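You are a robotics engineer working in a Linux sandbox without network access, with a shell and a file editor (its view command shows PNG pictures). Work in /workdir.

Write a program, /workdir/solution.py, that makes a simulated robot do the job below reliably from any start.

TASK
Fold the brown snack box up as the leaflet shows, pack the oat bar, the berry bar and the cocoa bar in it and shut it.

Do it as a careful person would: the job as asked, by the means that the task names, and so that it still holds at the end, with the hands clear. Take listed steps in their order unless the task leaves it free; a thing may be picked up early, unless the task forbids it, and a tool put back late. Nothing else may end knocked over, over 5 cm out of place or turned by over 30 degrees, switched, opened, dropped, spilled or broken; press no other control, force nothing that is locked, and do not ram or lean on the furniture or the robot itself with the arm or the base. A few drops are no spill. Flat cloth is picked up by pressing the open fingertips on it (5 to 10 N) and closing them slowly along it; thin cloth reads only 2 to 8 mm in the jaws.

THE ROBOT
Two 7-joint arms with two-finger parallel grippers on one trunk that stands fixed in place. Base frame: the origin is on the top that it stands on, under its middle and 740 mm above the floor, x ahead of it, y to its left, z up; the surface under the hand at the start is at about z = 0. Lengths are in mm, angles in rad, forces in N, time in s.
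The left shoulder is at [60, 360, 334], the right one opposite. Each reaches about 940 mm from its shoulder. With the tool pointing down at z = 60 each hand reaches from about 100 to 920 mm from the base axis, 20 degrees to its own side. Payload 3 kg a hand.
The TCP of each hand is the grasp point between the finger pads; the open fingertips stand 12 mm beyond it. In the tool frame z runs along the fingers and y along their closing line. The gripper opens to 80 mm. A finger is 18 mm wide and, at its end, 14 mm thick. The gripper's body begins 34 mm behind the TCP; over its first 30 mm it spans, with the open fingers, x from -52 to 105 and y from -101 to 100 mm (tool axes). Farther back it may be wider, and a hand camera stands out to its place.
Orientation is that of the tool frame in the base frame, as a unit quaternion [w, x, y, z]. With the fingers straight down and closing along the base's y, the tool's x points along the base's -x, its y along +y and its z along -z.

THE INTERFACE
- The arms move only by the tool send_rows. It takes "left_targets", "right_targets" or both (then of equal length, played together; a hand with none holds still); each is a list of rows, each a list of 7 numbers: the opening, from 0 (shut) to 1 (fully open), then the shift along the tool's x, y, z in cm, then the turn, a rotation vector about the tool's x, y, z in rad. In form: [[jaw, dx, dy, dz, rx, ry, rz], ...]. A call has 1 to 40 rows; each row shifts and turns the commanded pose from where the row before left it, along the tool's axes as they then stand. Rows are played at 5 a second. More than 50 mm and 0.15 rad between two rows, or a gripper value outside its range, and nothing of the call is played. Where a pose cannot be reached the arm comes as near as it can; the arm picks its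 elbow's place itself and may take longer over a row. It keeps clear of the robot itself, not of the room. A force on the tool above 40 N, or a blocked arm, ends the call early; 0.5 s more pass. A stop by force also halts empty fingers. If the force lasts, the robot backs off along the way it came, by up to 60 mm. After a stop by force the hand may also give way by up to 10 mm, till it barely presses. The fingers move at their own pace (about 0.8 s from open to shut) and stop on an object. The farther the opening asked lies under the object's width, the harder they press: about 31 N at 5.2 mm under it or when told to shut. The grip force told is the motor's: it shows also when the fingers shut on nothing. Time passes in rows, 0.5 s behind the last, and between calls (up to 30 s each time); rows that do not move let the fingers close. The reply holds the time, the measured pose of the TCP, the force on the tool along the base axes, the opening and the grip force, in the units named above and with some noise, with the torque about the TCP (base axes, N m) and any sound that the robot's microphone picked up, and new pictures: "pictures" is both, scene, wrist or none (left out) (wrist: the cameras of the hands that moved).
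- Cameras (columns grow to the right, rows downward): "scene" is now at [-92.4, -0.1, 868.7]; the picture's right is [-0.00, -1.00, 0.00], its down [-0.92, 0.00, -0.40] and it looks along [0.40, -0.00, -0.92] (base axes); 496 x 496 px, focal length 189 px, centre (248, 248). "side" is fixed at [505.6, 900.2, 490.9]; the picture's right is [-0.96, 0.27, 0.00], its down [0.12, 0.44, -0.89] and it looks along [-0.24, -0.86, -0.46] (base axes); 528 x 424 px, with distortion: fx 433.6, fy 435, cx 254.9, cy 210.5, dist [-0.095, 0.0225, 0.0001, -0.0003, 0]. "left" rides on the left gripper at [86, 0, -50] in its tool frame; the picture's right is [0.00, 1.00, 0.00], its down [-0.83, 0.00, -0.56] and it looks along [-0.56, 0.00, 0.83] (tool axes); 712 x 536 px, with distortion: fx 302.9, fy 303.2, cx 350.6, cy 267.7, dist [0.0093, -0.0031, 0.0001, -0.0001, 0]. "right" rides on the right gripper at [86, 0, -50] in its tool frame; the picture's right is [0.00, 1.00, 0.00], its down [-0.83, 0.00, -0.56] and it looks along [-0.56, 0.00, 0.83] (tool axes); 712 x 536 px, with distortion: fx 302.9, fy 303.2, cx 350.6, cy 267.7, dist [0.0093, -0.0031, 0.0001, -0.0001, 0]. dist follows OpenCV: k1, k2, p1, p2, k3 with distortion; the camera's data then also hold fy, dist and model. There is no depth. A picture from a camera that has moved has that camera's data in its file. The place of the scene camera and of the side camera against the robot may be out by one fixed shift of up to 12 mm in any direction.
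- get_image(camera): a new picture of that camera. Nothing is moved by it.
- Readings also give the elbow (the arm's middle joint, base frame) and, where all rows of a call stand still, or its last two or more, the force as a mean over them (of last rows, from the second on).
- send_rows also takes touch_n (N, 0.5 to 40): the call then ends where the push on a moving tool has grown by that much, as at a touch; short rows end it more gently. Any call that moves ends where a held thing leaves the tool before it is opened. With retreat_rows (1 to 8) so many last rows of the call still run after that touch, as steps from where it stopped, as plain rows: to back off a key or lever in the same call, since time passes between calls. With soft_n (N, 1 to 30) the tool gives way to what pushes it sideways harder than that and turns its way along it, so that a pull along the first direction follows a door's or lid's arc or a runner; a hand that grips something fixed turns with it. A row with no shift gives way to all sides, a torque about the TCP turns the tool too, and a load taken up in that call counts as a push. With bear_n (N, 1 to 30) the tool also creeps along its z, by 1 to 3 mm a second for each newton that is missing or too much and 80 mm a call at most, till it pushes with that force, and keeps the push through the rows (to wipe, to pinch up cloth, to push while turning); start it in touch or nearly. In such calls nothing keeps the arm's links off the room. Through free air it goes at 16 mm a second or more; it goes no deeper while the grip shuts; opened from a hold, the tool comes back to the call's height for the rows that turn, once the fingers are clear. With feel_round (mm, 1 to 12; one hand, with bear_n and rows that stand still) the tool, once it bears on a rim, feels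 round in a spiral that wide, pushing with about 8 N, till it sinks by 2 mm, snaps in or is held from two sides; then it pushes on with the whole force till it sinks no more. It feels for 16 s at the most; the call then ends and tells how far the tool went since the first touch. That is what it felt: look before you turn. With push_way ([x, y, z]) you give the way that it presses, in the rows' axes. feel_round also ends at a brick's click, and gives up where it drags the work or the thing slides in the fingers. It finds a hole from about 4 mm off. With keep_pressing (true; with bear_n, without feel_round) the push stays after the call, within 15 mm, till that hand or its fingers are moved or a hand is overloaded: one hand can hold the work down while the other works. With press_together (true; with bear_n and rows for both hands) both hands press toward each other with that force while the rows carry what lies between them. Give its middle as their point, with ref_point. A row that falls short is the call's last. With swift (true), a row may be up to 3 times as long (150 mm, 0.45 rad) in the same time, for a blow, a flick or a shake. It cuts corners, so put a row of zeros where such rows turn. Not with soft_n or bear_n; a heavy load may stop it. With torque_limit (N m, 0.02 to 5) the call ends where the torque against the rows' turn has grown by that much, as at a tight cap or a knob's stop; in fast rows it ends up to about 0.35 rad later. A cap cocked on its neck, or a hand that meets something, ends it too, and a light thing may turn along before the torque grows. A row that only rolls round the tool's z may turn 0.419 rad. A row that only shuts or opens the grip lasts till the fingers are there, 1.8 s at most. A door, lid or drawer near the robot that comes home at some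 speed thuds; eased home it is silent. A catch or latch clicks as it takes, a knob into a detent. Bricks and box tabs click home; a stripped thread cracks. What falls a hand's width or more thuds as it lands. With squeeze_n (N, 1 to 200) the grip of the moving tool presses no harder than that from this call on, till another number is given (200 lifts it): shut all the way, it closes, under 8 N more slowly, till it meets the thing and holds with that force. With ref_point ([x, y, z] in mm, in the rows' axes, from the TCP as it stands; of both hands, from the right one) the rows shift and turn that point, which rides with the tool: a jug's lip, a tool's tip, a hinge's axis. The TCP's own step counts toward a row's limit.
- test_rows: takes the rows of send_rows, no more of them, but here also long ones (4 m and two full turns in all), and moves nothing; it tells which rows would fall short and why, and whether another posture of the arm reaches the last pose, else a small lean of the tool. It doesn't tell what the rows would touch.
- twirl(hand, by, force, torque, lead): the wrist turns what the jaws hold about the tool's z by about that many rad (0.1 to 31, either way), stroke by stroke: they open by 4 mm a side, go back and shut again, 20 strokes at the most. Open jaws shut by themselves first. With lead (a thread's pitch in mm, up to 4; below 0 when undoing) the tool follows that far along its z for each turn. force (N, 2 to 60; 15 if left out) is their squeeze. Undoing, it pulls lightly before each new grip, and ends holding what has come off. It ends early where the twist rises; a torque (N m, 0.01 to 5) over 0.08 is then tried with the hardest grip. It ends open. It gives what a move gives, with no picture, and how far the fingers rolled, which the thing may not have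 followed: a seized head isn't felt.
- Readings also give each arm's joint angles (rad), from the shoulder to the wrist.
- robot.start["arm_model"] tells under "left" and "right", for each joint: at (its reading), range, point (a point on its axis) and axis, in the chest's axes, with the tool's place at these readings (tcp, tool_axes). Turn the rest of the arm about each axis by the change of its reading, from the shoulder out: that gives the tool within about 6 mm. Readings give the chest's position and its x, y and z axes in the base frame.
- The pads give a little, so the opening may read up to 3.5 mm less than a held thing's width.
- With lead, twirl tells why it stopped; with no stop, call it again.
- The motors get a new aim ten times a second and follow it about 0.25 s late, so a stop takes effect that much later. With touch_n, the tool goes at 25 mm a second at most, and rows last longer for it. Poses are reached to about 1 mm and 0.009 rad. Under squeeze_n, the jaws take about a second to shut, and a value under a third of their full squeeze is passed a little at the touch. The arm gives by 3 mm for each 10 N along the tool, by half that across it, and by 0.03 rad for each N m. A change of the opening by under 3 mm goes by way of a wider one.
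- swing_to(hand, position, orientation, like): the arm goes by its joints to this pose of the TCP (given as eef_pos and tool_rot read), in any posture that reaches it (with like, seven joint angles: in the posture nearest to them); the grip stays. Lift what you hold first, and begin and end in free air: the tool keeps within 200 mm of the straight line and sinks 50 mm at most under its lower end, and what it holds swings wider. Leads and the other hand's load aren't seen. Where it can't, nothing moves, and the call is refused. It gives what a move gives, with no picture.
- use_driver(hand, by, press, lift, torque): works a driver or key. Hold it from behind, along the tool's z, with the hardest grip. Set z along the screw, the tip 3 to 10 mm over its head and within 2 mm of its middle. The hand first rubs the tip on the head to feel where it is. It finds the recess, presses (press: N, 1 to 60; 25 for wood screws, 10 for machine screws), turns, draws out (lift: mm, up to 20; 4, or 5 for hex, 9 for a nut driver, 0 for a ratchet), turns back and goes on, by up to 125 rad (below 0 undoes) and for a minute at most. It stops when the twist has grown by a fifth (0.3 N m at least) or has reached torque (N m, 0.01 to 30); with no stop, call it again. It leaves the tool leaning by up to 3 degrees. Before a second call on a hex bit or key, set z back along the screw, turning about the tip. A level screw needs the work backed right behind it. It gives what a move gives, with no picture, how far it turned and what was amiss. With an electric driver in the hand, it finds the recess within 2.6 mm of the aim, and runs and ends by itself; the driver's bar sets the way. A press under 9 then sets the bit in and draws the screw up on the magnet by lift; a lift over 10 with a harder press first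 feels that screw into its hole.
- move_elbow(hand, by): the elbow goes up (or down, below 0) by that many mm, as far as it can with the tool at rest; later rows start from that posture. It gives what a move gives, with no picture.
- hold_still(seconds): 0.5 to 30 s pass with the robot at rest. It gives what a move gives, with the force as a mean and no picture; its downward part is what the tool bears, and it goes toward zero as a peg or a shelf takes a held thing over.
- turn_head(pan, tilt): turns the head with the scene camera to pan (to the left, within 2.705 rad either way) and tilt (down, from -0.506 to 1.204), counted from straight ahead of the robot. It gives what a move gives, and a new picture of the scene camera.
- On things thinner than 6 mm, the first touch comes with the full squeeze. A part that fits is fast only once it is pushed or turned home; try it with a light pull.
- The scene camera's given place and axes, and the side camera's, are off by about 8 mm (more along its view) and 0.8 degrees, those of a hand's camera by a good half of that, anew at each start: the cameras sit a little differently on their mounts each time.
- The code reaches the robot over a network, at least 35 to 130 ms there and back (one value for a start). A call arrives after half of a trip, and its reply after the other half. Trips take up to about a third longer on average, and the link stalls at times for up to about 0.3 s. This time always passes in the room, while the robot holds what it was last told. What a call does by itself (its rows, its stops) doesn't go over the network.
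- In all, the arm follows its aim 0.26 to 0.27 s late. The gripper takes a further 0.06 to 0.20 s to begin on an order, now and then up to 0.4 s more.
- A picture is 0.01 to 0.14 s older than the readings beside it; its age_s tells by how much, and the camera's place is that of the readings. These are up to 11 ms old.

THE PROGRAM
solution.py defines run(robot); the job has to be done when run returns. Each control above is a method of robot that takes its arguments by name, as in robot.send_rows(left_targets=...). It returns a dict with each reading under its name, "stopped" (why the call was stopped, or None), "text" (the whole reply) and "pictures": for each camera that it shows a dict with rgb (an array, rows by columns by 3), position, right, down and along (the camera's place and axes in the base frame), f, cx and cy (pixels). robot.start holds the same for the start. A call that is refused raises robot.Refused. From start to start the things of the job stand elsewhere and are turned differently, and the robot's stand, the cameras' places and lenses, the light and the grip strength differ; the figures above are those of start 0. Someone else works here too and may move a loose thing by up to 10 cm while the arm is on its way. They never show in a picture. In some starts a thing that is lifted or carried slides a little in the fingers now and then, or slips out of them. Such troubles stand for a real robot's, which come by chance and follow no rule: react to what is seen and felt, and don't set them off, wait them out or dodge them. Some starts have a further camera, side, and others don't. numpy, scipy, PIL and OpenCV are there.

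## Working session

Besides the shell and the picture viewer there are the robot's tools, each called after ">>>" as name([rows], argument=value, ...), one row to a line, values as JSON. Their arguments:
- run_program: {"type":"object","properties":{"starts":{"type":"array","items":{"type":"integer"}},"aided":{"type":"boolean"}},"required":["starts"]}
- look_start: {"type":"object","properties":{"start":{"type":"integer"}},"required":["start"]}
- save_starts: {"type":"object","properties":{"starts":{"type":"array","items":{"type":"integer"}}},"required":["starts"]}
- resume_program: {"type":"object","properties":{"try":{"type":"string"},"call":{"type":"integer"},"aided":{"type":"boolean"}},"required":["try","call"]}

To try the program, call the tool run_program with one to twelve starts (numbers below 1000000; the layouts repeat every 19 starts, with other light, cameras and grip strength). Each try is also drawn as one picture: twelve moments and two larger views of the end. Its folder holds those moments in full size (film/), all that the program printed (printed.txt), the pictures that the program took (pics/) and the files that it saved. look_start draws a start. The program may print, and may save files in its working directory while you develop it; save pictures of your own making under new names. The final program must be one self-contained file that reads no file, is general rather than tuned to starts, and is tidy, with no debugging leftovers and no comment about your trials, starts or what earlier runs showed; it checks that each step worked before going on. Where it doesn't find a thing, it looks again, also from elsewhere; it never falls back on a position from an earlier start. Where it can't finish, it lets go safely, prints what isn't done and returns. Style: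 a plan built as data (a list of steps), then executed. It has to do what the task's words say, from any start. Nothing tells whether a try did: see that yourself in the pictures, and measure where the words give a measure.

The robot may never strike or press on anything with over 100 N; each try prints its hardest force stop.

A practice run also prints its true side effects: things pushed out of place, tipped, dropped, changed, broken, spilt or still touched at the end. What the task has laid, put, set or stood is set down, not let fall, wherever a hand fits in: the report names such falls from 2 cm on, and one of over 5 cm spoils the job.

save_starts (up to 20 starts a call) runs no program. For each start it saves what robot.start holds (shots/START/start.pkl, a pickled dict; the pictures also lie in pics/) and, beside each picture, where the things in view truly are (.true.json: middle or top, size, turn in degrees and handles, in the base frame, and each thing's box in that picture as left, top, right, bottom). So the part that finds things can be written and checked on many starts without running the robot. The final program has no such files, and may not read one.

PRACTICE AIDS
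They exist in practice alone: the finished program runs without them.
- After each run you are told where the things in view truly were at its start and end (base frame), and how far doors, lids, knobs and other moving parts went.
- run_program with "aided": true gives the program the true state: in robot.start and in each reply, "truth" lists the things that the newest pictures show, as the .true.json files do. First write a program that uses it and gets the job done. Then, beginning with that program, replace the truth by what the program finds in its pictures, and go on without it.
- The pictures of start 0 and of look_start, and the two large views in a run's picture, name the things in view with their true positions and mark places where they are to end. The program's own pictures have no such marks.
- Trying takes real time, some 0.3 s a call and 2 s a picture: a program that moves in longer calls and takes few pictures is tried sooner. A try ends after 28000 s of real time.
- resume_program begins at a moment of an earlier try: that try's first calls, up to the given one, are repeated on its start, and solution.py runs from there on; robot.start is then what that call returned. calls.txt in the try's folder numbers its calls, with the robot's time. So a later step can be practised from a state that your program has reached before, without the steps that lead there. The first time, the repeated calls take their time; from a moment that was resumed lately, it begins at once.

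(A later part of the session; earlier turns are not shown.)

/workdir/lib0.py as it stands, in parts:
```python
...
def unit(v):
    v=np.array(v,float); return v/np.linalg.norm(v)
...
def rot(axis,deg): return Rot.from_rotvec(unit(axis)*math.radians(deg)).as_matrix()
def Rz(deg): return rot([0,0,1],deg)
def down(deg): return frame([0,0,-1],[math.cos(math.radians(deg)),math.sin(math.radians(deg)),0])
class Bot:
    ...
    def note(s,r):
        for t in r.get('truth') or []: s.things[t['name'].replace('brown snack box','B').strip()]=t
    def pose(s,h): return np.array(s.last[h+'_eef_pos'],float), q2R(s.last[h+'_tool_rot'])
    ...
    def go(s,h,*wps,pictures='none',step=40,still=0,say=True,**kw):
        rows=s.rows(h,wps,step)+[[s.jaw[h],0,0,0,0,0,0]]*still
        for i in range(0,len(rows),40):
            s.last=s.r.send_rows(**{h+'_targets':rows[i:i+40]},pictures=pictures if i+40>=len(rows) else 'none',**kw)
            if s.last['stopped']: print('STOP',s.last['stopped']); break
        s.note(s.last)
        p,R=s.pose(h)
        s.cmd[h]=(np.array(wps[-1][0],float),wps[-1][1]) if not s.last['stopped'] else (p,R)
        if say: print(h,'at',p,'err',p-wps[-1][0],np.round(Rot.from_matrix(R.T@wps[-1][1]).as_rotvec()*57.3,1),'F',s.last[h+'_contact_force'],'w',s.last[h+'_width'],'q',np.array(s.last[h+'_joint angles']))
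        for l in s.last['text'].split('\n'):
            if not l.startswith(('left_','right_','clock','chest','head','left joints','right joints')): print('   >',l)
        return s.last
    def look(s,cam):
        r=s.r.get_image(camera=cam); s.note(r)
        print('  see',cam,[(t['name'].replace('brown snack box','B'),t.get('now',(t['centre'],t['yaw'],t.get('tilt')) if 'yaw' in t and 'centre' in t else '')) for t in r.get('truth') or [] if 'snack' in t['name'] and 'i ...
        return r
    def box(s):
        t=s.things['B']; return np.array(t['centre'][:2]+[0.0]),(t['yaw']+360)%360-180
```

>>> run_program(starts=[4], aided=true)

```text
start 4: the program ran to its end; ended at 27 s after 16 calls; force stops 0; side effects: none; picture: runs/004_start4/film.png
truly, at the start (base frame, mm): brown snack box middle [196.0, -119.0, 2.0], turned 143.0 degrees; oat bar middle [551.0, 444.0, 10.0], turned 60.0 degrees; brown snack box inside top [195.0, -120.0, 3.0], turned 143.0 degrees; berry bar middle [327.0, 366.0, 10.0], turned -175.0 degrees; cocoa bar middle [438.0, -478.0, 10.0], turned 58.0 degrees; battery pack middle [500.0, 270.0, 13.0], turned -168.0 degrees; leaflet middle [500.0, -63.0, 133.0], turned -91.0 degrees; charging chart middle [761.0, -50.0, 133.0], turned 90.0 degrees; battery pack middle [960.0, 150.0, 28.0], turned 90.0 degrees; brown snack box left front ear middle [355.0, -91.0, 2.0], turned to -0.0 degrees (shut 90.0, open 0.0); battery pack middle [960.0, 260.0, 28.0], turned 90.0 degrees; brown snack box left side middle [284.0, -185.0, 2.0], turned to 0.0 degrees (shut 90.0, open 0.0)
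truly, at the end (base frame, mm): brown snack box middle [196.0, -119.0, 2.0], turned 143.0 degrees; oat bar middle [551.0, 444.0, 10.0], turned 60.0 degrees; brown snack box inside top [195.0, -120.0, 3.0], turned 143.0 degrees; berry bar middle [327.0, 366.0, 10.0], turned -175.0 degrees; cocoa bar middle [438.0, -478.0, 10.0], turned 58.0 degrees; brown snack box front wall middle [266.0, -27.0, 2.0], turned to -0.0 degrees (shut 90.0, open 0.0); brown snack box wall top middle [282.0, -5.0, 2.0], turned to -0.0 degrees (shut 90.0, open 0.0); brown snack box right front ear middle [180.0, 41.0, 2.0], turned to -0.0 degrees (shut 90.0, open 0.0); brown snack box inner wall middle [298.0, 16.0, 2.0], turned to 0.0 degrees (shut 90.0, open 0.0); brown snack box right side middle [109.0, -52.0, 2.0], turned to 0.0 degrees (shut 90.0, open 0.0); brown snack box left front ear middle [355.0, -91.0, 2.0], turned to -0.0 degrees (shut 90.0, open 0.0); leaflet middle [500.0, -63.0, 133.0], turned -91.0 degrees; brown snack box left side middle [284.0, -185.0, 2.0], turned to 0.0 degrees (shut 90.0, open 0.0); brown snack box back wall middle [127.0, -211.0, 2.0], turned to -0.0 degrees (shut 90.0, open 0.0); brown snack box right back ear middle [40.0, -144.0, 2.0], turned to 0.0 degrees (shut 90.0, open 0.0); battery pack middle [500.0, 270.0, 13.0], turned -168.0 degrees
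truly, parts that move: brown snack box left front ear turns from 90 (shut) to 0 (open) degrees: -0 at the start, -0 to -0 on the way, -0 at the end; brown snack box left side turns from 90 (shut) to 0 (open) degrees: 0 at the start, 0 to 0 on the way, 0 at the end; brown snack box front wall turns from 90 (shut) to 0 (open) degrees: -0 at the start, -0 to -0 on the way, -0 at the end; brown snack box wall top turns from 90 (shut) to 0 (open) degrees: -0 at the start, -0 to -0 on the way, -0 at the end; brown snack box left back ear turns from 90 (shut) to 0 (open) degrees: 0 at the start, 0 to 0 on the way, 0 at the end; brown snack box inner wall turns from 90 (shut) to 0 (open) degrees: 0 at the start, 0 to 0 on the way, 0 at the end; brown snack box back wall turns from 90 (shut) to 0 (open) degrees: -0 at the start, -0 to -0 on the way, -0 at the end; brown snack box right side turns from 90 (shut) to 0 (open) degrees: 0 at the start, 0 to 0 on the way, 0 at the end
 0.49]
[ 196. -119.    0.] -37.0
right at [ 201.4 -145.   152.2] err [ 23.45  -2.04 130.2 ] [-0.   0.3  6.7] F [0.6, -0.1, 0.5] w 80.1 q [ 0.   -1.72  1.49  3.03  1.5   1.73  0.64]
   > right hand out of reach, approached as far as the arm can: row 7 (row 7: joint 2, 4 at its end (1 is at the shoulder); short by 16.0 mm and 0.035 rad)
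right at [ 201.7 -143.9  146.9] err [ 23.75  -0.94 129.9 ] [-0.1  0.1  6.9] F [0.4, 0.0, -0.4] w 80.1 q [ 0.01 -1.69  1.51  3.03  1.52  1.69  0.64]
right at [ 201.3 -143.8  144.9] err [ 23.35  -0.84 128.9 ] [-0.1  0.1  6.9] F [1.0, 0.1, 1.1] w 80.1 q [ 0.01 -1.71  1.52  3.03  1.53  1.71  0.64]
right at [ 201.4 -143.9  144.3] err [ 23.45  -0.94 129.3 ] [-0.1  0.1  6.9] F [0.4, -0.3, 0.3] w 80.1 q [ 0.01 -1.68  1.52  3.03  1.53  1.69  0.64]
right at [ 201.7 -144.   142.9] err [ 23.75  -1.04 128.9 ] [-0.1  0.1  6.9] F [0.0, 0.5, 0.1] w 80.1 q [ 0.01 -1.68  1.52  3.03  1.53  1.68  0.64]
right at [ 201.6 -142.8  141.1] err [ 23.65   0.16 128.1 ] [-0.1  0.1  6.9] F [-0.6, 0.8, -0.5] w 80.1 q [ 0.01 -1.67  1.53  3.03  1.54  1.67  0.65]
right at [ 200.6 -143.   140.2] err [ 22.65  -0.04 128.2 ] [-0.2  0.2  6.9] F [0.4, 0.5, 1.5] w 80.1 q [ 0.01 -1.64  1.53  3.03  1.53  1.64  0.65]
right at [ 200.7 -143.   138.9] err [ 22.75  -0.04 127.9 ] [-0.1  0.1  6.9] F [-0.5, -0.4, -0.3] w 80.1 q [ 0.02 -1.64  1.53  3.03  1.54  1.64  0.65]
right at [ 200.9 -143.   138. ] err [ 22.95  -0.04 128.  ] [-0.1  0.1  6.9] F [0.3, 0.3, 1.0] w 80.1 q [ 0.02 -1.64  1.54  3.03  1.54  1.64  0.65]
right at [213.2 -69.  138.2] err [ 14.23   2.48 128.2 ] [-0.2  0.1  6.7] F [-1.5, 0.2, 0.6] w 80.1 q [-0.15 -1.41  1.52  2.81  1.47  1.43  0.38]
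right at [225.1   3.2 138.8] err [  5.1   3.2 128.8] [-0.1 -0.1  6.7] F [0.0, 0.4, 0.2] w 80.1 q [-0.3  -0.81  1.58  2.63  1.14  0.92  0.25]
right at [226.9   4.8 287.4] err [  6.9   4.8 127.4] [-0.1 -0.1  6.7] F [-0.1, -0.1, -0.2] w 80.1 q [-0.09 -0.93  1.11  2.53  0.84  1.28  0.36]
  see right [('B', ([196.0, -119.0, 2.0], 143.0, 0)), ('B front wall', -0.0), ('B wall top', -0.0), ('B right front ear', -0.0), ('B inner wall', 0.0), ('B right side', 0.0), ('B left front ear', -0.0), ('B left side', 0.0), ('B back wall', -0.0), ('B right back ear', 0.0)]
  see scene [('B', ([196.0, -119.0, 2.0], 143.0, 0)), ('B front wall', -0.0), ('B wall top', -0.0), ('B right front ear', -0.0), ('B inner wall', 0.0), ('B right side', 0.0), ('B left front ear', -0.0), ('B left side', 0.0), ('B back wall', -0.0), ('B right back ear', 0.0)]
```

```bash
cd /workdir; cat > kin.py <<'EOF'
import numpy as np, pickle
from lib0 import *
class Arm:
    def __init__(s,start,h):
        m=start['arm_model'][h]; s.h=h
        s.at=np.array(m['at']); s.rng=np.array(m['range']); c=np.array([0,0,334.])
        s.pt=np.array(m['point'])+c; s.ax=np.array([unit(a) for a in m['axis']]); s.tcp=np.array(m['tcp'])+c
        R=np.array(m['tool_axes']).T; u,_,vt=np.linalg.svd(R); s.R0=u@vt
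    def fk(s,q,full=False):
        R=np.eye(3); t=np.zeros(3); P=[];A=[];T=[]
        for i in range(7):
            P.append(R@s.pt[i]+t); A.append(R@s.ax[i])
            a=s.ax[i]; th=q[i]-s.at[i]; K=np.array([[0,-a[2],a[1]],[a[2],0,-a[0]],[-a[1],a[0],0]])
            Ri=np.eye(3)+np.sin(th)*K+(1-np.cos(th))*K@K
            t=t+R@(s.pt[i]-Ri@s.pt[i]); R=R@Ri; T.append((R,t))
        p=R@s.tcp+t; Rt=R@s.R0
        return (p,Rt,np.array(P),np.array(A),T) if full else (p,Rt)
    def ik(s,p,R,q0,it=100,pull=0.1):
        q=np.array(q0,float); mid=s.rng.mean(1); half=(s.rng[:,1]-s.rng[:,0])/2
        for k in range(it):
            pc,Rc,P,A,_=s.fk(q,True)
            e=np.r_[(p-pc)/300,Rot.from_matrix(R@Rc.T).as_rotvec()]
            J=np.vstack([np.cross(A,pc-P).T/300,A.T])
            Jp=J.T@np.linalg.inv(J@J.T+1e-4*np.eye(6))
            m=np.minimum(q-s.rng[:,0],s.rng[:,1]-q); g=-np.sign(q-mid)*np.exp(-m/0.25)
            dq=Jp@e+(np.eye(7)-Jp@J)@g*(pull if k<it-8 else 0)
            dq*=min(1,0.3/max(1e-9,np.abs(dq).max()))
            q=np.clip(q+dq,s.rng[:,0],s.rng[:,1])
        pc,Rc=s.fk(q); err=np.linalg.norm(p-pc)+300*np.linalg.norm(Rot.from_matrix(R@Rc.T).as_rotvec())
        return q,err,np.minimum(q-s.rng[:,0],s.rng[:,1]-q).min()
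ST=pickle.load(open('/workdir/shots/0/start.pkl','rb'))
ARM={h:Arm(ST,h) for h in ('left','right')}
if __name__=='__main__':
    print(ARM['right'].fk([0.782, -0.408, 0.337, 2.761, 0.188, 0.778, 0.958]))
    print(ARM['right'].fk([1.339, -0.763, -0.471, 2.918, 1.141, 0.293, -1.731]))
    print(ARM['left'].fk([-0.005, -0.876, 0.719, 2.875, 0.597, 1.091, 1.768]))
    a=ARM['right']
    for z in (12,60,120,200,300,400):
        o=[]
        for r in range(150,420,25):
            q,e,m=a.ik(np.array([60+r,-360,z]),down(180),[0,0,0,2.5,0,0.8,0])
            o.append(f'{r}:{m:.2f}' if e<1 else f'{r}: -- ')
        print(z,*o)
EOF
python3 kin.py
cat lib0.py > solution.py; cat >> solution.py <<'EOF'
def run(robot):
    b=Bot(robot)
    D=down(180)
    p,R=b.pose('right'); b.go('right',([p[0],p[1],380],D),([400,-400,380],D))
    p,R=b.pose('left'); b.go('left',([p[0],p[1],380],D),([300,50,380],D))
    c,a=b.box(); print(c,a)
    g=c+Rz(a)@[0,-30,0]
    b.go('left',(g+[0,0,100],down(180+a)),(g+[0,0,22],down(180+a)))
    for z in (17,16,15,14,13,12,11,10):
        b.go('left',(g+[0,0,z],down(180+a)),still=3)
    t=np.array([220,0,10.])
    b.go('left',((g+t)/2*[1,1,0]+[0,0,10],down(180+a/2)),step=10)
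    b.go('left',(t,D),step=10,still=3)
    b.go('left',(t+[0,0,150],D),still=3)
    b.look('left'); b.look('scene')
EOF
```

```text
(array([228.45, -30.47, 230.94]), array([[-1., -0., -0.],
       [-0.,  1., -0.],
       [ 0., -0., -1.]]))
(array([299.63, -38.84, 331.59]), array([[-0.  , -1.  ,  0.  ],
       [-0.55,  0.  ,  0.83],
       [-0.83,  0.  , -0.55]]))
(array([298.51, 172.38, 257.89]), array([[-0.  , -1.  , -0.  ],
       [-1.  ,  0.  ,  0.01],
       [-0.01,  0.  , -1.  ]]))
12 150: --  175: --  200: --  225: --  250: --  275:0.02 300:0.09 325:0.16 350:0.23 375:0.30 400:0.37
60 150: --  175: --  200: --  225: --  250: --  275: --  300:0.03 325:0.10 350:0.18 375:0.25 400:0.33
120 150: --  175: --  200: --  225: --  250: --  275: --  300: --  325:0.08 350:0.15 375:0.23 400:0.31
200 150: --  175: --  200: --  225: --  250: --  275: --  300:0.04 325:0.11 350:0.18 375:0.26 400:0.33
300 150: --  175: --  200: --  225:0.02 250:0.07 275:0.13 300:0.19 325:0.25 350:0.31 375:0.38 400:0.45
400 150:0.21 175:0.23 200:0.25 225:0.29 250:0.32 275:0.37 300:0.42 325:0.47 350:0.52 375:0.58 400:0.64
```

>>> run_program(starts=[4], aided=true)

```text
start 4: the program ran to its end; ended at 27 s after 16 calls; force stops 0; side effects: none; picture: runs/005_start4/film.png
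truly, at the start (base frame, mm): brown snack box middle [196.0, -119.0, 2.0], turned 143.0 degrees; oat bar middle [551.0, 444.0, 10.0], turned 60.0 degrees; brown snack box inside top [195.0, -120.0, 3.0], turned 143.0 degrees; berry bar middle [327.0, 366.0, 10.0], turned -175.0 degrees; cocoa bar middle [438.0, -478.0, 10.0], turned 58.0 degrees; battery pack middle [500.0, 270.0, 13.0], turned -168.0 degrees; leaflet middle [500.0, -63.0, 133.0], turned -91.0 degrees; charging chart middle [761.0, -50.0, 133.0], turned 90.0 degrees; battery pack middle [960.0, 150.0, 28.0], turned 90.0 degrees; brown snack box left front ear middle [355.0, -91.0, 2.0], turned to -0.0 degrees (shut 90.0, open 0.0); battery pack middle [960.0, 260.0, 28.0], turned 90.0 degrees; brown snack box left side middle [284.0, -185.0, 2.0], turned to 0.0 degrees (shut 90.0, open 0.0)
truly, at the end (base frame, mm): brown snack box middle [212.0, -50.0, 2.0], turned 148.0 degrees; oat bar middle [551.0, 444.0, 10.0], turned 60.0 degrees; brown snack box inside top [211.0, -52.0, 3.0], turned 148.0 degrees; berry bar middle [327.0, 366.0, 10.0], turned -175.0 degrees; cocoa bar middle [438.0, -478.0, 10.0], turned 58.0 degrees; brown snack box front wall middle [272.0, 48.0, 2.0], turned to 0.1 degrees (shut 90.0, open 0.0); brown snack box wall top middle [286.0, 71.0, 2.0], turned to 0.0 degrees (shut 90.0, open 0.0); brown snack box right side middle [118.0, 8.0, 2.0], turned to 0.2 degrees (shut 90.0, open 0.0); brown snack box right front ear middle [180.0, 107.0, 2.0], turned to 0.0 degrees (shut 90.0, open 0.0); brown snack box inner wall middle [300.0, 93.0, 2.0], turned to 0.0 degrees (shut 90.0, open 0.0); brown snack box left side middle [305.0, -108.0, 2.0], turned to 0.2 degrees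 (shut 90.0, open 0.0); brown snack box left front ear middle [367.0, -8.0, 2.0], turned to 0.0 degrees (shut 90.0, open 0.0); brown snack box back wall middle [151.0, -148.0, 2.0], turned to 0.0 degrees (shut 90.0, open 0.0); brown snack box right back ear middle [58.0, -90.0, 2.0], turned to 0.3 degrees (shut 90.0, open 0.0); brown snack box left back ear middle [245.0, -206.0, 2.0], turned to 0.3 degrees (shut 90.0, open 0.0); leaflet middle [500.0, -63.0, 133.0], turned -91.0 degrees
truly, parts that move: brown snack box left front ear turns from 90 (shut) to 0 (open) degrees: -0 at the start, -0 to -0 on the way, 0 at the end; brown snack box left side turns from 90 (shut) to 0 (open) degrees: 0 at the start, 0 to 0.2 on the way, 0.2 at the end; brown snack box left back ear turns from 90 (shut) to 0 (open) degrees: 0 at the start, 0 to 0.3 on the way, 0.3 at the end; brown snack box inner wall turns from 90 (shut) to 0 (open) degrees: 0 at the start, 0 to 0 on the way, 0 at the end; brown snack box wall top turns from 90 (shut) to 0 (open) degrees: -0 at the start, -0 to -0 on the way, 0 at the end; brown snack box front wall turns from 90 (shut) to 0 (open) degrees: -0 at the start, -0 to 0.1 on the way, 0.1 at the end; brown snack box right front ear turns from 90 (shut) to 0 (open) degrees: -0 at the start, -0 to -0 on the way, 0 at the end; brown snack box right side turns from 90 (shut) to 0 (open) degrees: 0 at the start, 0 to 0.2 on the way, 0.2 at the end
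4, -0.2] w 80.1 q [-0.03 -0.69 -0.09  2.58 -0.06  1.24 -0.08]
left at [298.7  47.9 380. ] err [-1.3 -2.1  0. ] [0.  0.1 0. ] F [0.1, 0.6, -0.3] w 79.9 q [ 0.48 -0.55  0.38  2.45  0.21  1.22  0.73]
[ 196. -119.    0.] -37.0
left at [ 176.4 -145.7   21. ] err [-1.55 -2.74 -1.  ] [ 0.1 -0.   0. ] F [0.6, 0.1, -0.2] w 79.9 q [ 0.87  0.58  0.4   2.26 -0.59  0.4   1.12]
left at [ 177.6 -144.3   16.3] err [-0.35 -1.34 -0.7 ] [0.1 0.1 0. ] F [0.0, 0.4, 0.0] w 79.9 q [ 0.88  0.59  0.39  2.26 -0.6   0.39  1.13]
left at [ 177.6 -144.3   16.3] err [-0.35 -1.34  0.3 ] [0.1 0.1 0. ] F [-0.6, -0.4, 0.5] w 79.9 q [ 0.88  0.59  0.39  2.26 -0.6   0.39  1.13]
left at [ 177.5 -143.8   15.3] err [-0.45 -0.84  0.3 ] [0.  0.1 0. ] F [-0.5, 0.9, 3.6] w 79.9 q [ 0.88  0.6   0.39  2.26 -0.6   0.38  1.13]
left at [ 177.5 -143.8   15.3] err [-0.45 -0.84  1.3 ] [0.  0.1 0. ] F [-0.8, 0.4, 2.1] w 79.9 q [ 0.88  0.6   0.39  2.26 -0.6   0.38  1.13]
left at [ 177.5 -143.8   15.2] err [-0.45 -0.84  2.2 ] [0.  0.1 0. ] F [-0.4, 2.7, 8.2] w 79.9 q [ 0.88  0.6   0.39  2.26 -0.6   0.38  1.13]
left at [ 177.4 -143.8   15.3] err [-0.55 -0.84  3.3 ] [0.1 0.2 0. ] F [-0.7, 0.3, 7.3] w 79.9 q [ 0.88  0.59  0.38  2.26 -0.6   0.38  1.13]
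left at [ 177.4 -143.8   15.2] err [-0.55 -0.84  4.2 ] [0.1 0.2 0. ] F [0.2, 0.3, 9.9] w 79.9 q [ 0.88  0.59  0.38  2.26 -0.6   0.38  1.13]
left at [ 177.4 -143.8   15.2] err [-0.55 -0.84  5.2 ] [0.1 0.2 0. ] F [-1.0, 1.2, 12.1] w 79.9 q [ 0.88  0.59  0.38  2.26 -0.6   0.38  1.13]
left at [199.5 -74.2  15.2] err [ 0.53 -2.72  5.2 ] [ 0.1  0.3 -0.1] F [-1.6, -4.0, 11.6] w 78.8 q [ 0.88  0.48  0.28  2.47 -0.57  0.24  1.36]
left at [219.1  -3.2  15.3] err [-0.9 -3.2  5.3] [0. 0. 0.] F [-2.8, -2.3, 11.5] w 79.8 q [ 0.89  0.39  0.15  2.65 -0.53  0.12  1.55]
left at [220.2   0.5 159.7] err [ 0.2  0.5 -0.3] [-0.1  0.  -0.1] F [0.2, -0.1, -0.2] w 79.9 q [ 0.61 -0.15  0.57  2.74  0.16  0.53  1.04]
  see left [('B', ([212.0, -50.0, 2.0], 148.0, 0)), ('B front wall', 0.1), ('B wall top', 0.0), ('B right side', 0.2), ('B right front ear', 0.0), ('B inner wall', 0.0), ('B left side', 0.2), ('B left front ear', 0.0), ('B back wall', 0.0), ('B right back ear', 0.3), ('B left back ear', 0.3)]
  see scene [('B', ([212.0, -50.0, 2.0], 148.0, 0)), ('B front wall', 0.1), ('B wall top', 0.0), ('B right side', 0.2), ('B right front ear', 0.0), ('B inner wall', 0.0), ('B left side', 0.2), ('B left front ear', 0.0), ('B back wall', 0.0), ('B right back ear', 0.3), ('B left back ear', 0.3)]
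```

```bash
cd /workdir; cat >> lib0.py <<'EOF'
    def bx(s,cam='left'):
        r=s.r.get_image(camera=cam); s.note(r); t=s.things['B']; print('   BOX',t['centre'],(t['yaw']+360)%360-180,t['tilt'],[(t['name'].replace('brown snack box',''),t['now']) for t in r['truth'] if abs(t.get('now',0))>1.5]); return s.box()
EOF
cat lib0.py > solution.py; cat >> solution.py <<'EOF'
def run(robot):
    b=Bot(robot)
    D=down(180)
    def drag(p,R,dz,d,n=1):
        p=np.array(p,float)
        b.go('left',(p+[0,0,20],R),say=False)
        b.go('left',(p+[0,0,-dz],R),step=10,still=3)
        for i in range(n):
            b.go('left',(p+[0,0,-dz]+np.array(d)*(i+1)/n,R),step=5)
        b.go('left',(p+[0,0,20]+d,R),say=False)
        b.bx()
    b.bx()
    drag([210,-50,15.3],D,2,[0,30,0])
    drag([210,-50,15.3],D,8,[0,-30,0])
    b.jaw['left']=0
    drag([210,-50,15.3],D,3,[0,30,0])
    R=rot([0,1,0],25)@D
    drag([210,-50,3+12*.906+9*.42],R,3,[0,30,0])
    R=rot([1,0,0],-25)@D
    drag([210,-50,3+12*.906+14*.42],R,3,[0,-30,0])
    b.jaw['left']=1
    R=rot([1,0,0],-10)@D
    drag([210,-50,3+12*.985+54*.174],R,3,[0,30,0])
EOF
```

```text
(no output)
```

>>> resume_program(try="runs/005_start4", call=16, aided=true)

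```text
start 4: the program ran to its end; ended at 60 s after 31 calls; force stops 4, the hardest at 40 N; side effects: none; picture: runs/006_start4/film.png
truly, at the start (base frame, mm): brown snack box middle [196.0, -119.0, 2.0], turned 143.0 degrees; oat bar middle [551.0, 444.0, 10.0], turned 60.0 degrees; brown snack box inside top [195.0, -120.0, 3.0], turned 143.0 degrees; berry bar middle [327.0, 366.0, 10.0], turned -175.0 degrees; cocoa bar middle [438.0, -478.0, 10.0], turned 58.0 degrees; battery pack middle [500.0, 270.0, 13.0], turned -168.0 degrees; leaflet middle [500.0, -63.0, 133.0], turned -91.0 degrees; charging chart middle [761.0, -50.0, 133.0], turned 90.0 degrees; battery pack middle [960.0, 150.0, 28.0], turned 90.0 degrees; brown snack box left front ear middle [355.0, -91.0, 2.0], turned to -0.0 degrees (shut 90.0, open 0.0); battery pack middle [960.0, 260.0, 28.0], turned 90.0 degrees; brown snack box left side middle [284.0, -185.0, 2.0], turned to 0.0 degrees (shut 90.0, open 0.0)
truly, at the end (base frame, mm): brown snack box middle [210.0, -22.0, 2.0], turned 149.0 degrees; oat bar middle [551.0, 444.0, 10.0], turned 60.0 degrees; brown snack box inside top [210.0, -23.0, 3.0], turned 149.0 degrees; berry bar middle [327.0, 366.0, 10.0], turned -175.0 degrees; cocoa bar middle [438.0, -478.0, 10.0], turned 58.0 degrees; brown snack box right side middle [116.0, 34.0, 2.0], turned to 0.2 degrees (shut 90.0, open 0.0); brown snack box left side middle [305.0, -78.0, 2.0], turned to 0.2 degrees (shut 90.0, open 0.0); brown snack box front wall middle [269.0, 77.0, 2.0], turned to 0.0 degrees (shut 90.0, open 0.0); brown snack box back wall middle [152.0, -121.0, 2.0], turned to -0.0 degrees (shut 90.0, open 0.0); brown snack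 box wall top middle [283.0, 100.0, 2.0], turned to -0.0 degrees (shut 90.0, open 0.0); brown snack box right back ear middle [57.0, -65.0, 2.0], turned to 0.3 degrees (shut 90.0, open 0.0); brown snack box right front ear middle [175.0, 135.0, 2.0], turned to 0.0 degrees (shut 90.0, open 0.0); brown snack box left back ear middle [247.0, -177.0, 2.0], turned to 0.2 degrees (shut 90.0, open 0.0); brown snack box left front ear middle [365.0, 23.0, 2.0], turned to 0.0 degrees (shut 90.0, open 0.0); brown snack box inner wall middle [296.0, 123.0, 2.0], turned to -0.0 degrees (shut 90.0, open 0.0); brown snack box lid middle [96.0, -216.0, 2.0], turned to 0.0 degrees (shut 90.0, open 0.0)
truly, parts that move: brown snack box left front ear turns from 90 (shut) to 0 (open) degrees: -0 at the start, -0 to -0 on the way, 0 at the end; brown snack box left side turns from 90 (shut) to 0 (open) degrees: 0 at the start, 0 to 0.2 on the way, 0.2 at the end; brown snack box left back ear turns from 90 (shut) to 0 (open) degrees: 0 at the start, 0 to 0.2 on the way, 0.2 at the end; brown snack box inner wall turns from 90 (shut) to 0 (open) degrees: 0 at the start, 0 to 0 on the way, -0 at the end; brown snack box wall top turns from 90 (shut) to 0 (open) degrees: -0 at the start, -0 to -0 on the way, -0 at the end; brown snack box front wall turns from 90 (shut) to 0 (open) degrees: -0 at the start, -0 to -0 on the way, 0 at the end; brown snack box right front ear turns from 90 (shut) to 0 (open) degrees: -0 at the start, -0 to -0 on the way, 0 at the end; brown snack box right side turns from 90 (shut) to 0 (open) degrees: 0 at the start, 0 to 0.2 on the way, 0.2 at the end
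e tool passed its limit at 40 N (the readings are from after the stop); the commanded pose is now the measured one
left at [210.4 -49.6  15.5] err [0.4 0.4 3.2] [-0.1  0.   0.1] F [0.4, -0.1, 1.1] w 0.2 q [ 0.85  0.45  0.26  2.53 -0.56  0.21  1.64]
   > stops so far: 3, the hardest at 40 N
   > stopped in row 5 (left hand): the force on the tool passed its limit at 40 N (the readings are from after the stop); the commanded pose is now the measured one
left at [209.7 -21.6  15.5] err [-0.3 -1.6  3.2] [-0.1  0.1  0. ] F [0.2, -3.3, 7.7] w 0.1 q [ 0.85  0.41  0.22  2.61 -0.59  0.15  1.64]
   > stops so far: 3, the hardest at 40 N
   > stops so far: 3, the hardest at 40 N
   BOX [210.0, -25.0, 2.0] -31.0 0 []
   > stops so far: 3, the hardest at 40 N
STOP stopped in row 5 (left hand): the force on the tool passed its limit at 40 N (the readings are from after the stop); the commanded pose is now the measured one
left at [210.8 -50.1  18.1] err [ 0.8  -0.1   3.45] [0.3 0.  0.1] F [-0.2, 0.3, 0.4] w 0.1 q [ 0.29  0.63  0.73  2.43 -0.12  0.48  1.07]
   > stops so far: 4, the hardest at 40 N
   > stopped in row 5 (left hand): the force on the tool passed its limit at 40 N (the readings are from after the stop); the commanded pose is now the measured one
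left at [210.7 -22.6  17.9] err [ 0.7  -2.6   3.25] [-0.1 -0.1 -0.1] F [1.6, -4.0, 9.4] w 0.1 q [ 0.22  0.6   0.75  2.5  -0.1   0.45  1.03]
   > stops so far: 4, the hardest at 40 N
   > stops so far: 4, the hardest at 40 N
   BOX [209.0, -15.0, 2.0] -31.0 0 []
   > stops so far: 4, the hardest at 40 N
left at [210.4 -50.6  19.2] err [ 0.4  -0.6   2.45] [ 0.2 -0.2 -0.1] F [0.0, 1.6, 7.7] w 0.1 q [ 0.7   0.58  0.41  2.71 -0.01 -0.48  1.02]
   > stops so far: 4, the hardest at 40 N
left at [210.1 -79.3  19.1] err [0.1  0.7  2.35] [ 0.4 -0.2 -0.1] F [-0.7, 4.7, 9.6] w 0.1 q [ 0.75  0.59  0.41  2.63  0.03 -0.42  1.02]
   > stops so far: 4, the hardest at 40 N
   > stops so far: 4, the hardest at 40 N
   BOX [209.0, -42.0, 2.0] -31.0 0 []
   > stops so far: 4, the hardest at 40 N
left at [209.  -49.3  23.4] err [-1.    0.7   2.18] [ 0.5 -0.2  0.4] F [-1.8, -1.0, 7.1] w 79.3 q [ 1.04  0.42  0.18  2.64  0.18 -0.07  1.03]
   > stops so far: 4, the hardest at 40 N
left at [209.7 -21.1  23.6] err [-0.3  -1.1   2.38] [ 0.4 -0.2  0.4] F [-0.6, -2.3, 7.1] w 79.1 q [ 0.96  0.4   0.23  2.72  0.17 -0.12  1.01]
   > stops so far: 4, the hardest at 40 N
   > stops so far: 4, the hardest at 40 N
   BOX [210.0, -22.0, 2.0] -31.0 0 []
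```

```bash
cd /workdir; grep -v "stops so far" runs/006_start4/printed.txt | cut -c1-170 | head -16
```

```text
   BOX [210.0, -48.0, 2.0] -32.0 0 []
left at [209.9 -49.3  15.3] err [-0.1  0.7  2. ] [0. 0. 0.] F [-1.3, -0.6, 4.6] w 79.8 q [ 0.84  0.45  0.27  2.52 -0.58  0.21  1.65]
left at [210.7 -20.3  15.2] err [ 0.7 -0.3  1.9] [0. 0. 0.] F [-1.0, 0.1, 8.8] w 79.7 q [ 0.84  0.41  0.23  2.6  -0.61  0.16  1.66]
   BOX [210.0, -41.0, 2.0] -31.0 0 []
STOP stopped in row 4 (left hand): the force on the tool passed its limit at 40 N (the readings are from after the stop); the commanded pose is now the measured one
left at [211.8 -50.1  15.5] err [ 1.8 -0.1  8.2] [0. 0. 0.] F [-0.4, -1.0, 1.5] w 79.9 q [ 0.84  0.45  0.26  2.52 -0.57  0.21  1.64]
   > stopped in row 4 (left hand): the force on the tool passed its limit at 40 N (the readings are from after the stop); the commanded pose is now the measured one
STOP stopped in row 3 (left hand): the force on the tool passed its limit at 40 N (the readings are from after the stop); the commanded pose is now the measured one
left at [211.6 -55.1  15.5] err [ 1.6 24.9  8.2] [0. 0. 0.] F [-0.5, -0.8, 0.8] w 79.9 q [ 0.85  0.46  0.27  2.51 -0.56  0.22  1.64]
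   > stopped in row 3 (left hand): the force on the tool passed its limit at 40 N (the readings are from after the stop); the commanded pose is now the measured one
   BOX [210.0, -41.0, 2.0] -32.0 0 []
STOP stopped in row 5 (left hand): the force on the tool passed its limit at 40 N (the readings are from after the stop); the commanded pose is now the measured one
left at [210.4 -49.6  15.5] err [0.4 0.4 3.2] [-0.1  0.   0.1] F [0.4, -0.1, 1.1] w 0.2 q [ 0.85  0.45  0.26  2.53 -0.56  0.21  1.64]
   > stopped in row 5 (left hand): the force on the tool passed its limit at 40 N (the readings are from after the stop); the commanded pose is now the measured one
left at [209.7 -21.6  15.5] err [-0.3 -1.6  3.2] [-0.1  0.1  0. ] F [0.2, -3.3, 7.7] w 0.1 q [ 0.85  0.41  0.22  2.61 -0.59  0.15  1.64]
   BOX [210.0, -25.0, 2.0] -31.0 0 []
```

```bash
cd /workdir; sed -i "s/'left joints','right joints')/'left joints','right joints','stops so far')/" lib0.py; cat lib0.py > solution.py; cat >> solution.py <<'EOF'
def run(robot):
    b=Bot(robot)
    D=down(180)
    c,a=b.bx(); B=Rz(a)
    W=lambda *p: c+B@np.array(p,float)
    b.jaw['left']=0
    RL=B@rot([0,1,0],-15)@down(180)
    b.go('left',(W(-50,40,40),RL),(W(-50,40,20),RL),say=False)
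    b.go('left',(W(-50,40,17),RL),step=2,bear_n=20,keep_pressing=True,still=8)
    RR=B@down(0)
    b.go('right',([330,-280,300],D),say=False)
    b.go('right',([330,-250,250],down(-100)),(W(160,-20,200),RR),(W(152,-20,20),RR))
    b.go('right',(W(152,-20,12.5),RR),step=2,pictures='wrist')
    b.go('right',(W(135,-20,12.5),RR),step=2,touch_n=5)
    p=B.T@(b.pose('right')[0]-c); print(p); u0=p[0]-48.5
    for th in (4,8,14,20,30,45):
        t=math.radians(th)
        b.go('right',(W(u0-1+48.5*math.cos(t),-20,12.5+min(48.5*math.sin(t),15)),RR),step=2,still=3)
        b.bx('right')
    for th in (60,90,105,120,135):
        t=math.radians(th)
        if th<=90: q=(86.5+1.5+9+48.5*math.cos(t),-20,12+25)
        else: q=(86.5+9+1.5+28/math.tan(t),-20,12+29.5)
        b.go('right',(W(*q),RR),step=4,still=4)
        b.bx('right')
        b.go('right',(W(148,-20,16),RR),step=6,say=False)
        b.bx('right')
    robot.hold_still(seconds=10); b.bx('right')
    robot.hold_still(seconds=30); b.bx('right')
EOF
```

```text
(no output)
```

>>> resume_program(try="runs/005_start4", call=16, aided=true)

```text
start 4: the program ran to its end; ended at 129 s after 43 calls; force stops 1, the hardest at 40 N; side effects: sb box is still touched; picture: runs/007_start4/film.png
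truly, at the start (base frame, mm): brown snack box middle [196.0, -119.0, 2.0], turned 143.0 degrees; oat bar middle [551.0, 444.0, 10.0], turned 60.0 degrees; brown snack box inside top [195.0, -120.0, 3.0], turned 143.0 degrees; berry bar middle [327.0, 366.0, 10.0], turned -175.0 degrees; cocoa bar middle [438.0, -478.0, 10.0], turned 58.0 degrees; battery pack middle [500.0, 270.0, 13.0], turned -168.0 degrees; leaflet middle [500.0, -63.0, 133.0], turned -91.0 degrees; charging chart middle [761.0, -50.0, 133.0], turned 90.0 degrees; battery pack middle [960.0, 150.0, 28.0], turned 90.0 degrees; brown snack box left front ear middle [355.0, -91.0, 2.0], turned to -0.0 degrees (shut 90.0, open 0.0); battery pack middle [960.0, 260.0, 28.0], turned 90.0 degrees; brown snack box left side middle [284.0, -185.0, 2.0], turned to 0.0 degrees (shut 90.0, open 0.0)
truly, at the end (base frame, mm): brown snack box middle [210.0, -48.0, 2.0], turned 148.0 degrees; oat bar middle [551.0, 444.0, 10.0], turned 60.0 degrees; brown snack box inside top [209.0, -50.0, 3.0], turned 148.0 degrees; berry bar middle [327.0, 366.0, 10.0], turned -175.0 degrees; cocoa bar middle [438.0, -478.0, 10.0], turned 58.0 degrees; brown snack box left side middle [304.0, -106.0, 2.0], turned to 0.1 degrees (shut 90.0, open 0.0); brown snack box right side middle [116.0, 10.0, 2.0], turned to 0.2 degrees (shut 90.0, open 0.0); brown snack box front wall middle [271.0, 50.0, 2.0], turned to 0.0 degrees (shut 90.0, open 0.0); brown snack box right front ear middle [178.0, 109.0, 2.0], turned to 0.0 degrees (shut 90.0, open 0.0); brown snack box left back ear middle [243.0, -204.0, 2.0], turned to 0.2 degrees (shut 90.0, open 0.0); brown snack box wall top middle [285.0, 73.0, 2.0], turned to -0.0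 degrees (shut 90.0, open 0.0); brown snack box inner wall middle [299.0, 95.0, 2.0], turned to -0.0 degrees (shut 90.0, open 0.0); brown snack box left front ear middle [365.0, -6.0, 2.0], turned to 0.0 degrees (shut 90.0, open 0.0); brown snack box back wall middle [149.0, -146.0, 2.0], turned to 0.0 degrees (shut 90.0, open 0.0); brown snack box right back ear middle [56.0, -88.0, 2.0], turned to 0.2 degrees (shut 90.0, open 0.0); leaflet middle [500.0, -63.0, 133.0], turned -91.0 degrees
truly, parts that move: brown snack box left front ear turns from 90 (shut) to 0 (open) degrees: -0 at the start, -0 to -0 on the way, 0 at the end; brown snack box left side turns from 90 (shut) to 0 (open) degrees: 0 at the start, 0 to 0.2 on the way, 0.1 at the end; brown snack box front wall turns from 90 (shut) to 0 (open) degrees: 0 at the start, 0 to 0 on the way, 0 at the end; brown snack box wall top turns from 90 (shut) to 0 (open) degrees: -0 at the start, -0 to -0 on the way, -0 at the end; brown snack box right side turns from 90 (shut) to 0 (open) degrees: 0.2 at the start, 0.2 to 0.2 on the way, 0.2 at the end; brown snack box right front ear turns from 90 (shut) to 0 (open) degrees: 0 at the start, 0 to 0 on the way, 0 at the end; brown snack box inner wall turns from 90 (shut) to 0 (open) degrees: -0 at the start, -0 to -0 on the way, -0 at the end; brown snack box back wall turns from 90 (shut) to 0 (open) degrees: -0 at the start, -0 to -0 on the way, 0 at the end
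 1.2, 0.8] w 80.1 q [ 0.75  0.34  0.02  2.82  0.37 -0.02 -2.18]
   > stopped in row 3 (right hand): the force on the tool changed by as much as was asked; the commanded pose now lies on the row's line, as far along as the tool got
[150.83 -20.02  12.3 ]
right at [ 326.5 -144.    16. ] err [0.14 0.29 0.12] [ 0.  0. -0.] F [-0.3, -1.0, 0.3] w 80.1 q [ 0.77  0.33  0.01  2.82  0.36 -0.01 -2.17]
   BOX [210.0, -48.0, 2.0] -32.0 0 []
right at [ 326.3 -144.5   19.4] err [ 0.24 -0.39  0.15] [ 0.  0. -0.] F [-0.4, 0.9, 0.4] w 80.1 q [ 0.78  0.31 -0.01  2.83  0.36  0.01 -2.17]
   BOX [210.0, -48.0, 2.0] -32.0 0 []
right at [ 324.7 -142.6   23.8] err [-0.54  0.99 -0.43] [ 0.  0. -0.] F [0.4, -0.2, 0.5] w 80.1 q [ 0.81  0.29 -0.02  2.83  0.36  0.02 -2.16]
   BOX [210.0, -48.0, 2.0] -32.0 0 []
right at [ 322.9 -142.4   27.8] err [-1.08  0.41  0.3 ] [ 0.  0. -0.] F [0.6, -0.6, -0.6] w 80.1 q [ 0.82  0.27 -0.04  2.84  0.35  0.03 -2.15]
   BOX [210.0, -48.0, 2.0] -32.0 0 []
right at [ 319.6 -140.9   28.7] err [-1.35  0.01  1.2 ] [ 0.  0. -0.] F [0.3, -0.2, -0.3] w 80.1 q [ 0.83  0.27 -0.04  2.85  0.35  0.03 -2.14]
   BOX [210.0, -48.0, 2.0] -32.0 0 []
right at [ 313.5 -136.    27.1] err [-0.91  0.83 -0.4 ] [ 0.  0. -0.] F [0.8, 1.4, 0.2] w 80.1 q [ 0.84  0.27 -0.03  2.85  0.36  0.02 -2.12]
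   BOX [210.0, -48.0, 2.0] -32.0 0 []
right at [ 303.  -129.5   37.8] err [ 0.77 -0.29  0.8 ] [ 0.  0. -0.] F [0.3, 0.6, -0.4] w 80.1 q [ 0.93  0.22 -0.08  2.87  0.34  0.05 -2.07]
   BOX [210.0, -48.0, 2.0] -32.0 0 []
   BOX [210.0, -48.0, 2.0] -32.0 0 []
right at [ 282.  -117.2   36.7] err [ 0.34 -0.84 -0.3 ] [ 0.  0. -0.] F [0.9, 0.1, 0.7] w 80.1 q [ 0.98  0.22 -0.06  2.89  0.34  0.04 -2.  ]
   BOX [210.0, -48.0, 2.0] -32.0 0 []
   BOX [210.0, -48.0, 2.0] -32.0 0 []
right at [ 274.3 -111.8   41.3] err [-1.    0.59 -0.2 ] [ 0.  0. -0.] F [0.8, -0.5, -0.5] w 80.1 q [ 1.06  0.2  -0.1   2.9   0.38  0.05 -1.99]
   BOX [210.0, -48.0, 2.0] -32.0 0 []
   BOX [210.0, -48.0, 2.0] -32.0 0 []
right at [ 268.4 -108.8   41.3] err [ 0.45 -1.   -0.2 ] [ 0.  0. -0.] F [-0.1, 0.2, -0.1] w 80.1 q [ 1.06  0.2  -0.09  2.9   0.35  0.05 -1.96]
   BOX [210.0, -48.0, 2.0] -32.0 0 []
   BOX [210.0, -48.0, 2.0] -32.0 0 []
right at [ 255.9 -101.7   40.3] err [-2.02 -0.17 -1.2 ] [ 0.  0. -0.] F [0.3, -0.6, 0.1] w 80.1 q [ 1.12  0.2  -0.09  2.9   0.39  0.04 -1.94]
   BOX [210.0, -48.0, 2.0] -32.0 0 []
   BOX [210.0, -48.0, 2.0] -32.0 0 []
   BOX [210.0, -48.0, 2.0] -32.0 0 []
   BOX [210.0, -48.0, 2.0] -32.0 0 []
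```

```bash
cd /workdir; grep -v "stops so far" runs/007_start4/printed.txt | cut -c1-190 | head -14; cat runs/007_start4/calls.txt | tail -n +15 | head -14
```

```text
   BOX [210.0, -48.0, 2.0] -32.0 0 []
STOP stopped in row 2 (left hand): the force on the tool passed its limit at 40 N (the readings are from after the stop); the commanded pose is now the measured one
left at [187.7  12.4  17.2] err [-1.09 -0.02  0.2 ] [0.  0.1 0. ] F [-0.6, 4.0, 7.9] w 0.0 q [ 1.99  0.53 -0.77  2.8  -0.62 -0.31  1.39]
   > stopped in row 2 (left hand): the force on the tool passed its limit at 40 N (the readings are from after the stop); the commanded pose is now the measured one
right at [ 329.5 -145.7   22.3] err [ 1.2  -0.19  2.3 ] [0.  0.  0.1] F [0.2, 0.9, -0.4] w 80.1 q [ 0.79  0.3  -0.02  2.83  0.36  0.02 -2.18]
right at [ 328.1 -146.3   12.8] err [-0.2  -0.79  0.3 ] [ 0.  0. -0.] F [0.5, 0.1, -0.3] w 80.1 q [ 0.75  0.34  0.02  2.82  0.37 -0.02 -2.19]
STOP stopped in row 3 (right hand): the force on the tool changed by as much as was asked; the commanded pose now lies on the row's line, as far along as the tool got
right at [ 327.3 -144.9   12.3] err [13.41 -8.4  -0.2 ] [ 0.  0. -0.] F [-0.4, 1.2, 0.8] w 80.1 q [ 0.75  0.34  0.02  2.82  0.37 -0.02 -2.18]
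   > stopped in row 3 (right hand): the force on the tool changed by as much as was asked; the commanded pose now lies on the row's line, as far along as the tool got
[150.83 -20.02  12.3 ]
right at [ 326.5 -144.    16. ] err [0.14 0.29 0.12] [ 0.  0. -0.] F [-0.3, -1.0, 0.3] w 80.1 q [ 0.77  0.33  0.01  2.82  0.36 -0.01 -2.17]
   BOX [210.0, -48.0, 2.0] -32.0 0 []
right at [ 326.3 -144.5   19.4] err [ 0.24 -0.39  0.15] [ 0.  0. -0.] F [-0.4, 0.9, 0.4] w 80.1 q [ 0.78  0.31 -0.01  2.83  0.36  0.01 -2.17]
   BOX [210.0, -48.0, 2.0] -32.0 0 []
15 26.6 s get_image
16 26.5 s get_image
17 26.6 s get_image
18 29.9 s send_rows
19 30.9 s send_rows
20 32.5 s send_rows
21 37.9 s send_rows
22 39.2 s send_rows
23 40.4 s send_rows
24 42.0 s send_rows
25 42.1 s get_image
26 43.7 s send_rows
27 43.8 s get_image
28 45.6 s send_rows
```

```bash
cd /workdir; cat >> lib0.py <<'EOF'
    def land(s,h,p,R,n=3,depth=8,step=2):
        p=np.array(p,float)
        s.go(h,(p+[0,0,6],R),say=False)
        s.go(h,(p-[0,0,depth],R),step=step,touch_n=n,say=False)
        return s.pose(h)[0]
    def hold(s,h,p,R,n=20):
        q=s.land(h,p,R)
        s.go(h,(q-[0,0,n*0.33],R),step=2,still=2)
EOF
sed -i "s/if s.last\['stopped'\]: print('STOP',s.last\['stopped'\]); break/if s.last['stopped']: break/; s/print('   >',l)/print('   >',l[:110])/" lib0.py
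cat lib0.py > solution.py; cat >> solution.py <<'EOF'
def run(robot):
    b=Bot(robot)
    D=down(180)
    c,a=b.bx(); B=Rz(a)
    W=lambda *p: c+B@np.array(p,float)
    b.jaw['left']=0
    RL=B@rot([0,1,0],-15)@down(180)
    b.go('left',(W(-50,40,40),RL),say=False)
    b.hold('left',W(-50,40,17.2),RL)
    RR=B@down(0)
    b.go('right',([330,-280,300],D),say=False)
    b.go('right',([330,-250,250],down(-100)),(W(160,-20,200),RR),(W(152,-20,30),RR),say=False)
    b.land('right',W(150,-20,12.3),RR)
    b.go('right',(W(150,-20,11.6),RR),step=1,still=2)
    b.go('right',(W(135,-20,11.6),RR),step=1,touch_n=5,pictures='wrist')
    p=B.T@(b.pose('right')[0]-c); print(p); u0=p[0]-48.5
    for th in (0,4,8,14,20,30,45):
        t=math.radians(th)
        b.go('right',(W(u0-1.5+48.5*math.cos(t),-20,12+min(48.5*math.sin(t),15)),RR),step=2,still=3)
        b.bx('right')
EOF
```

```text
(no output)
```

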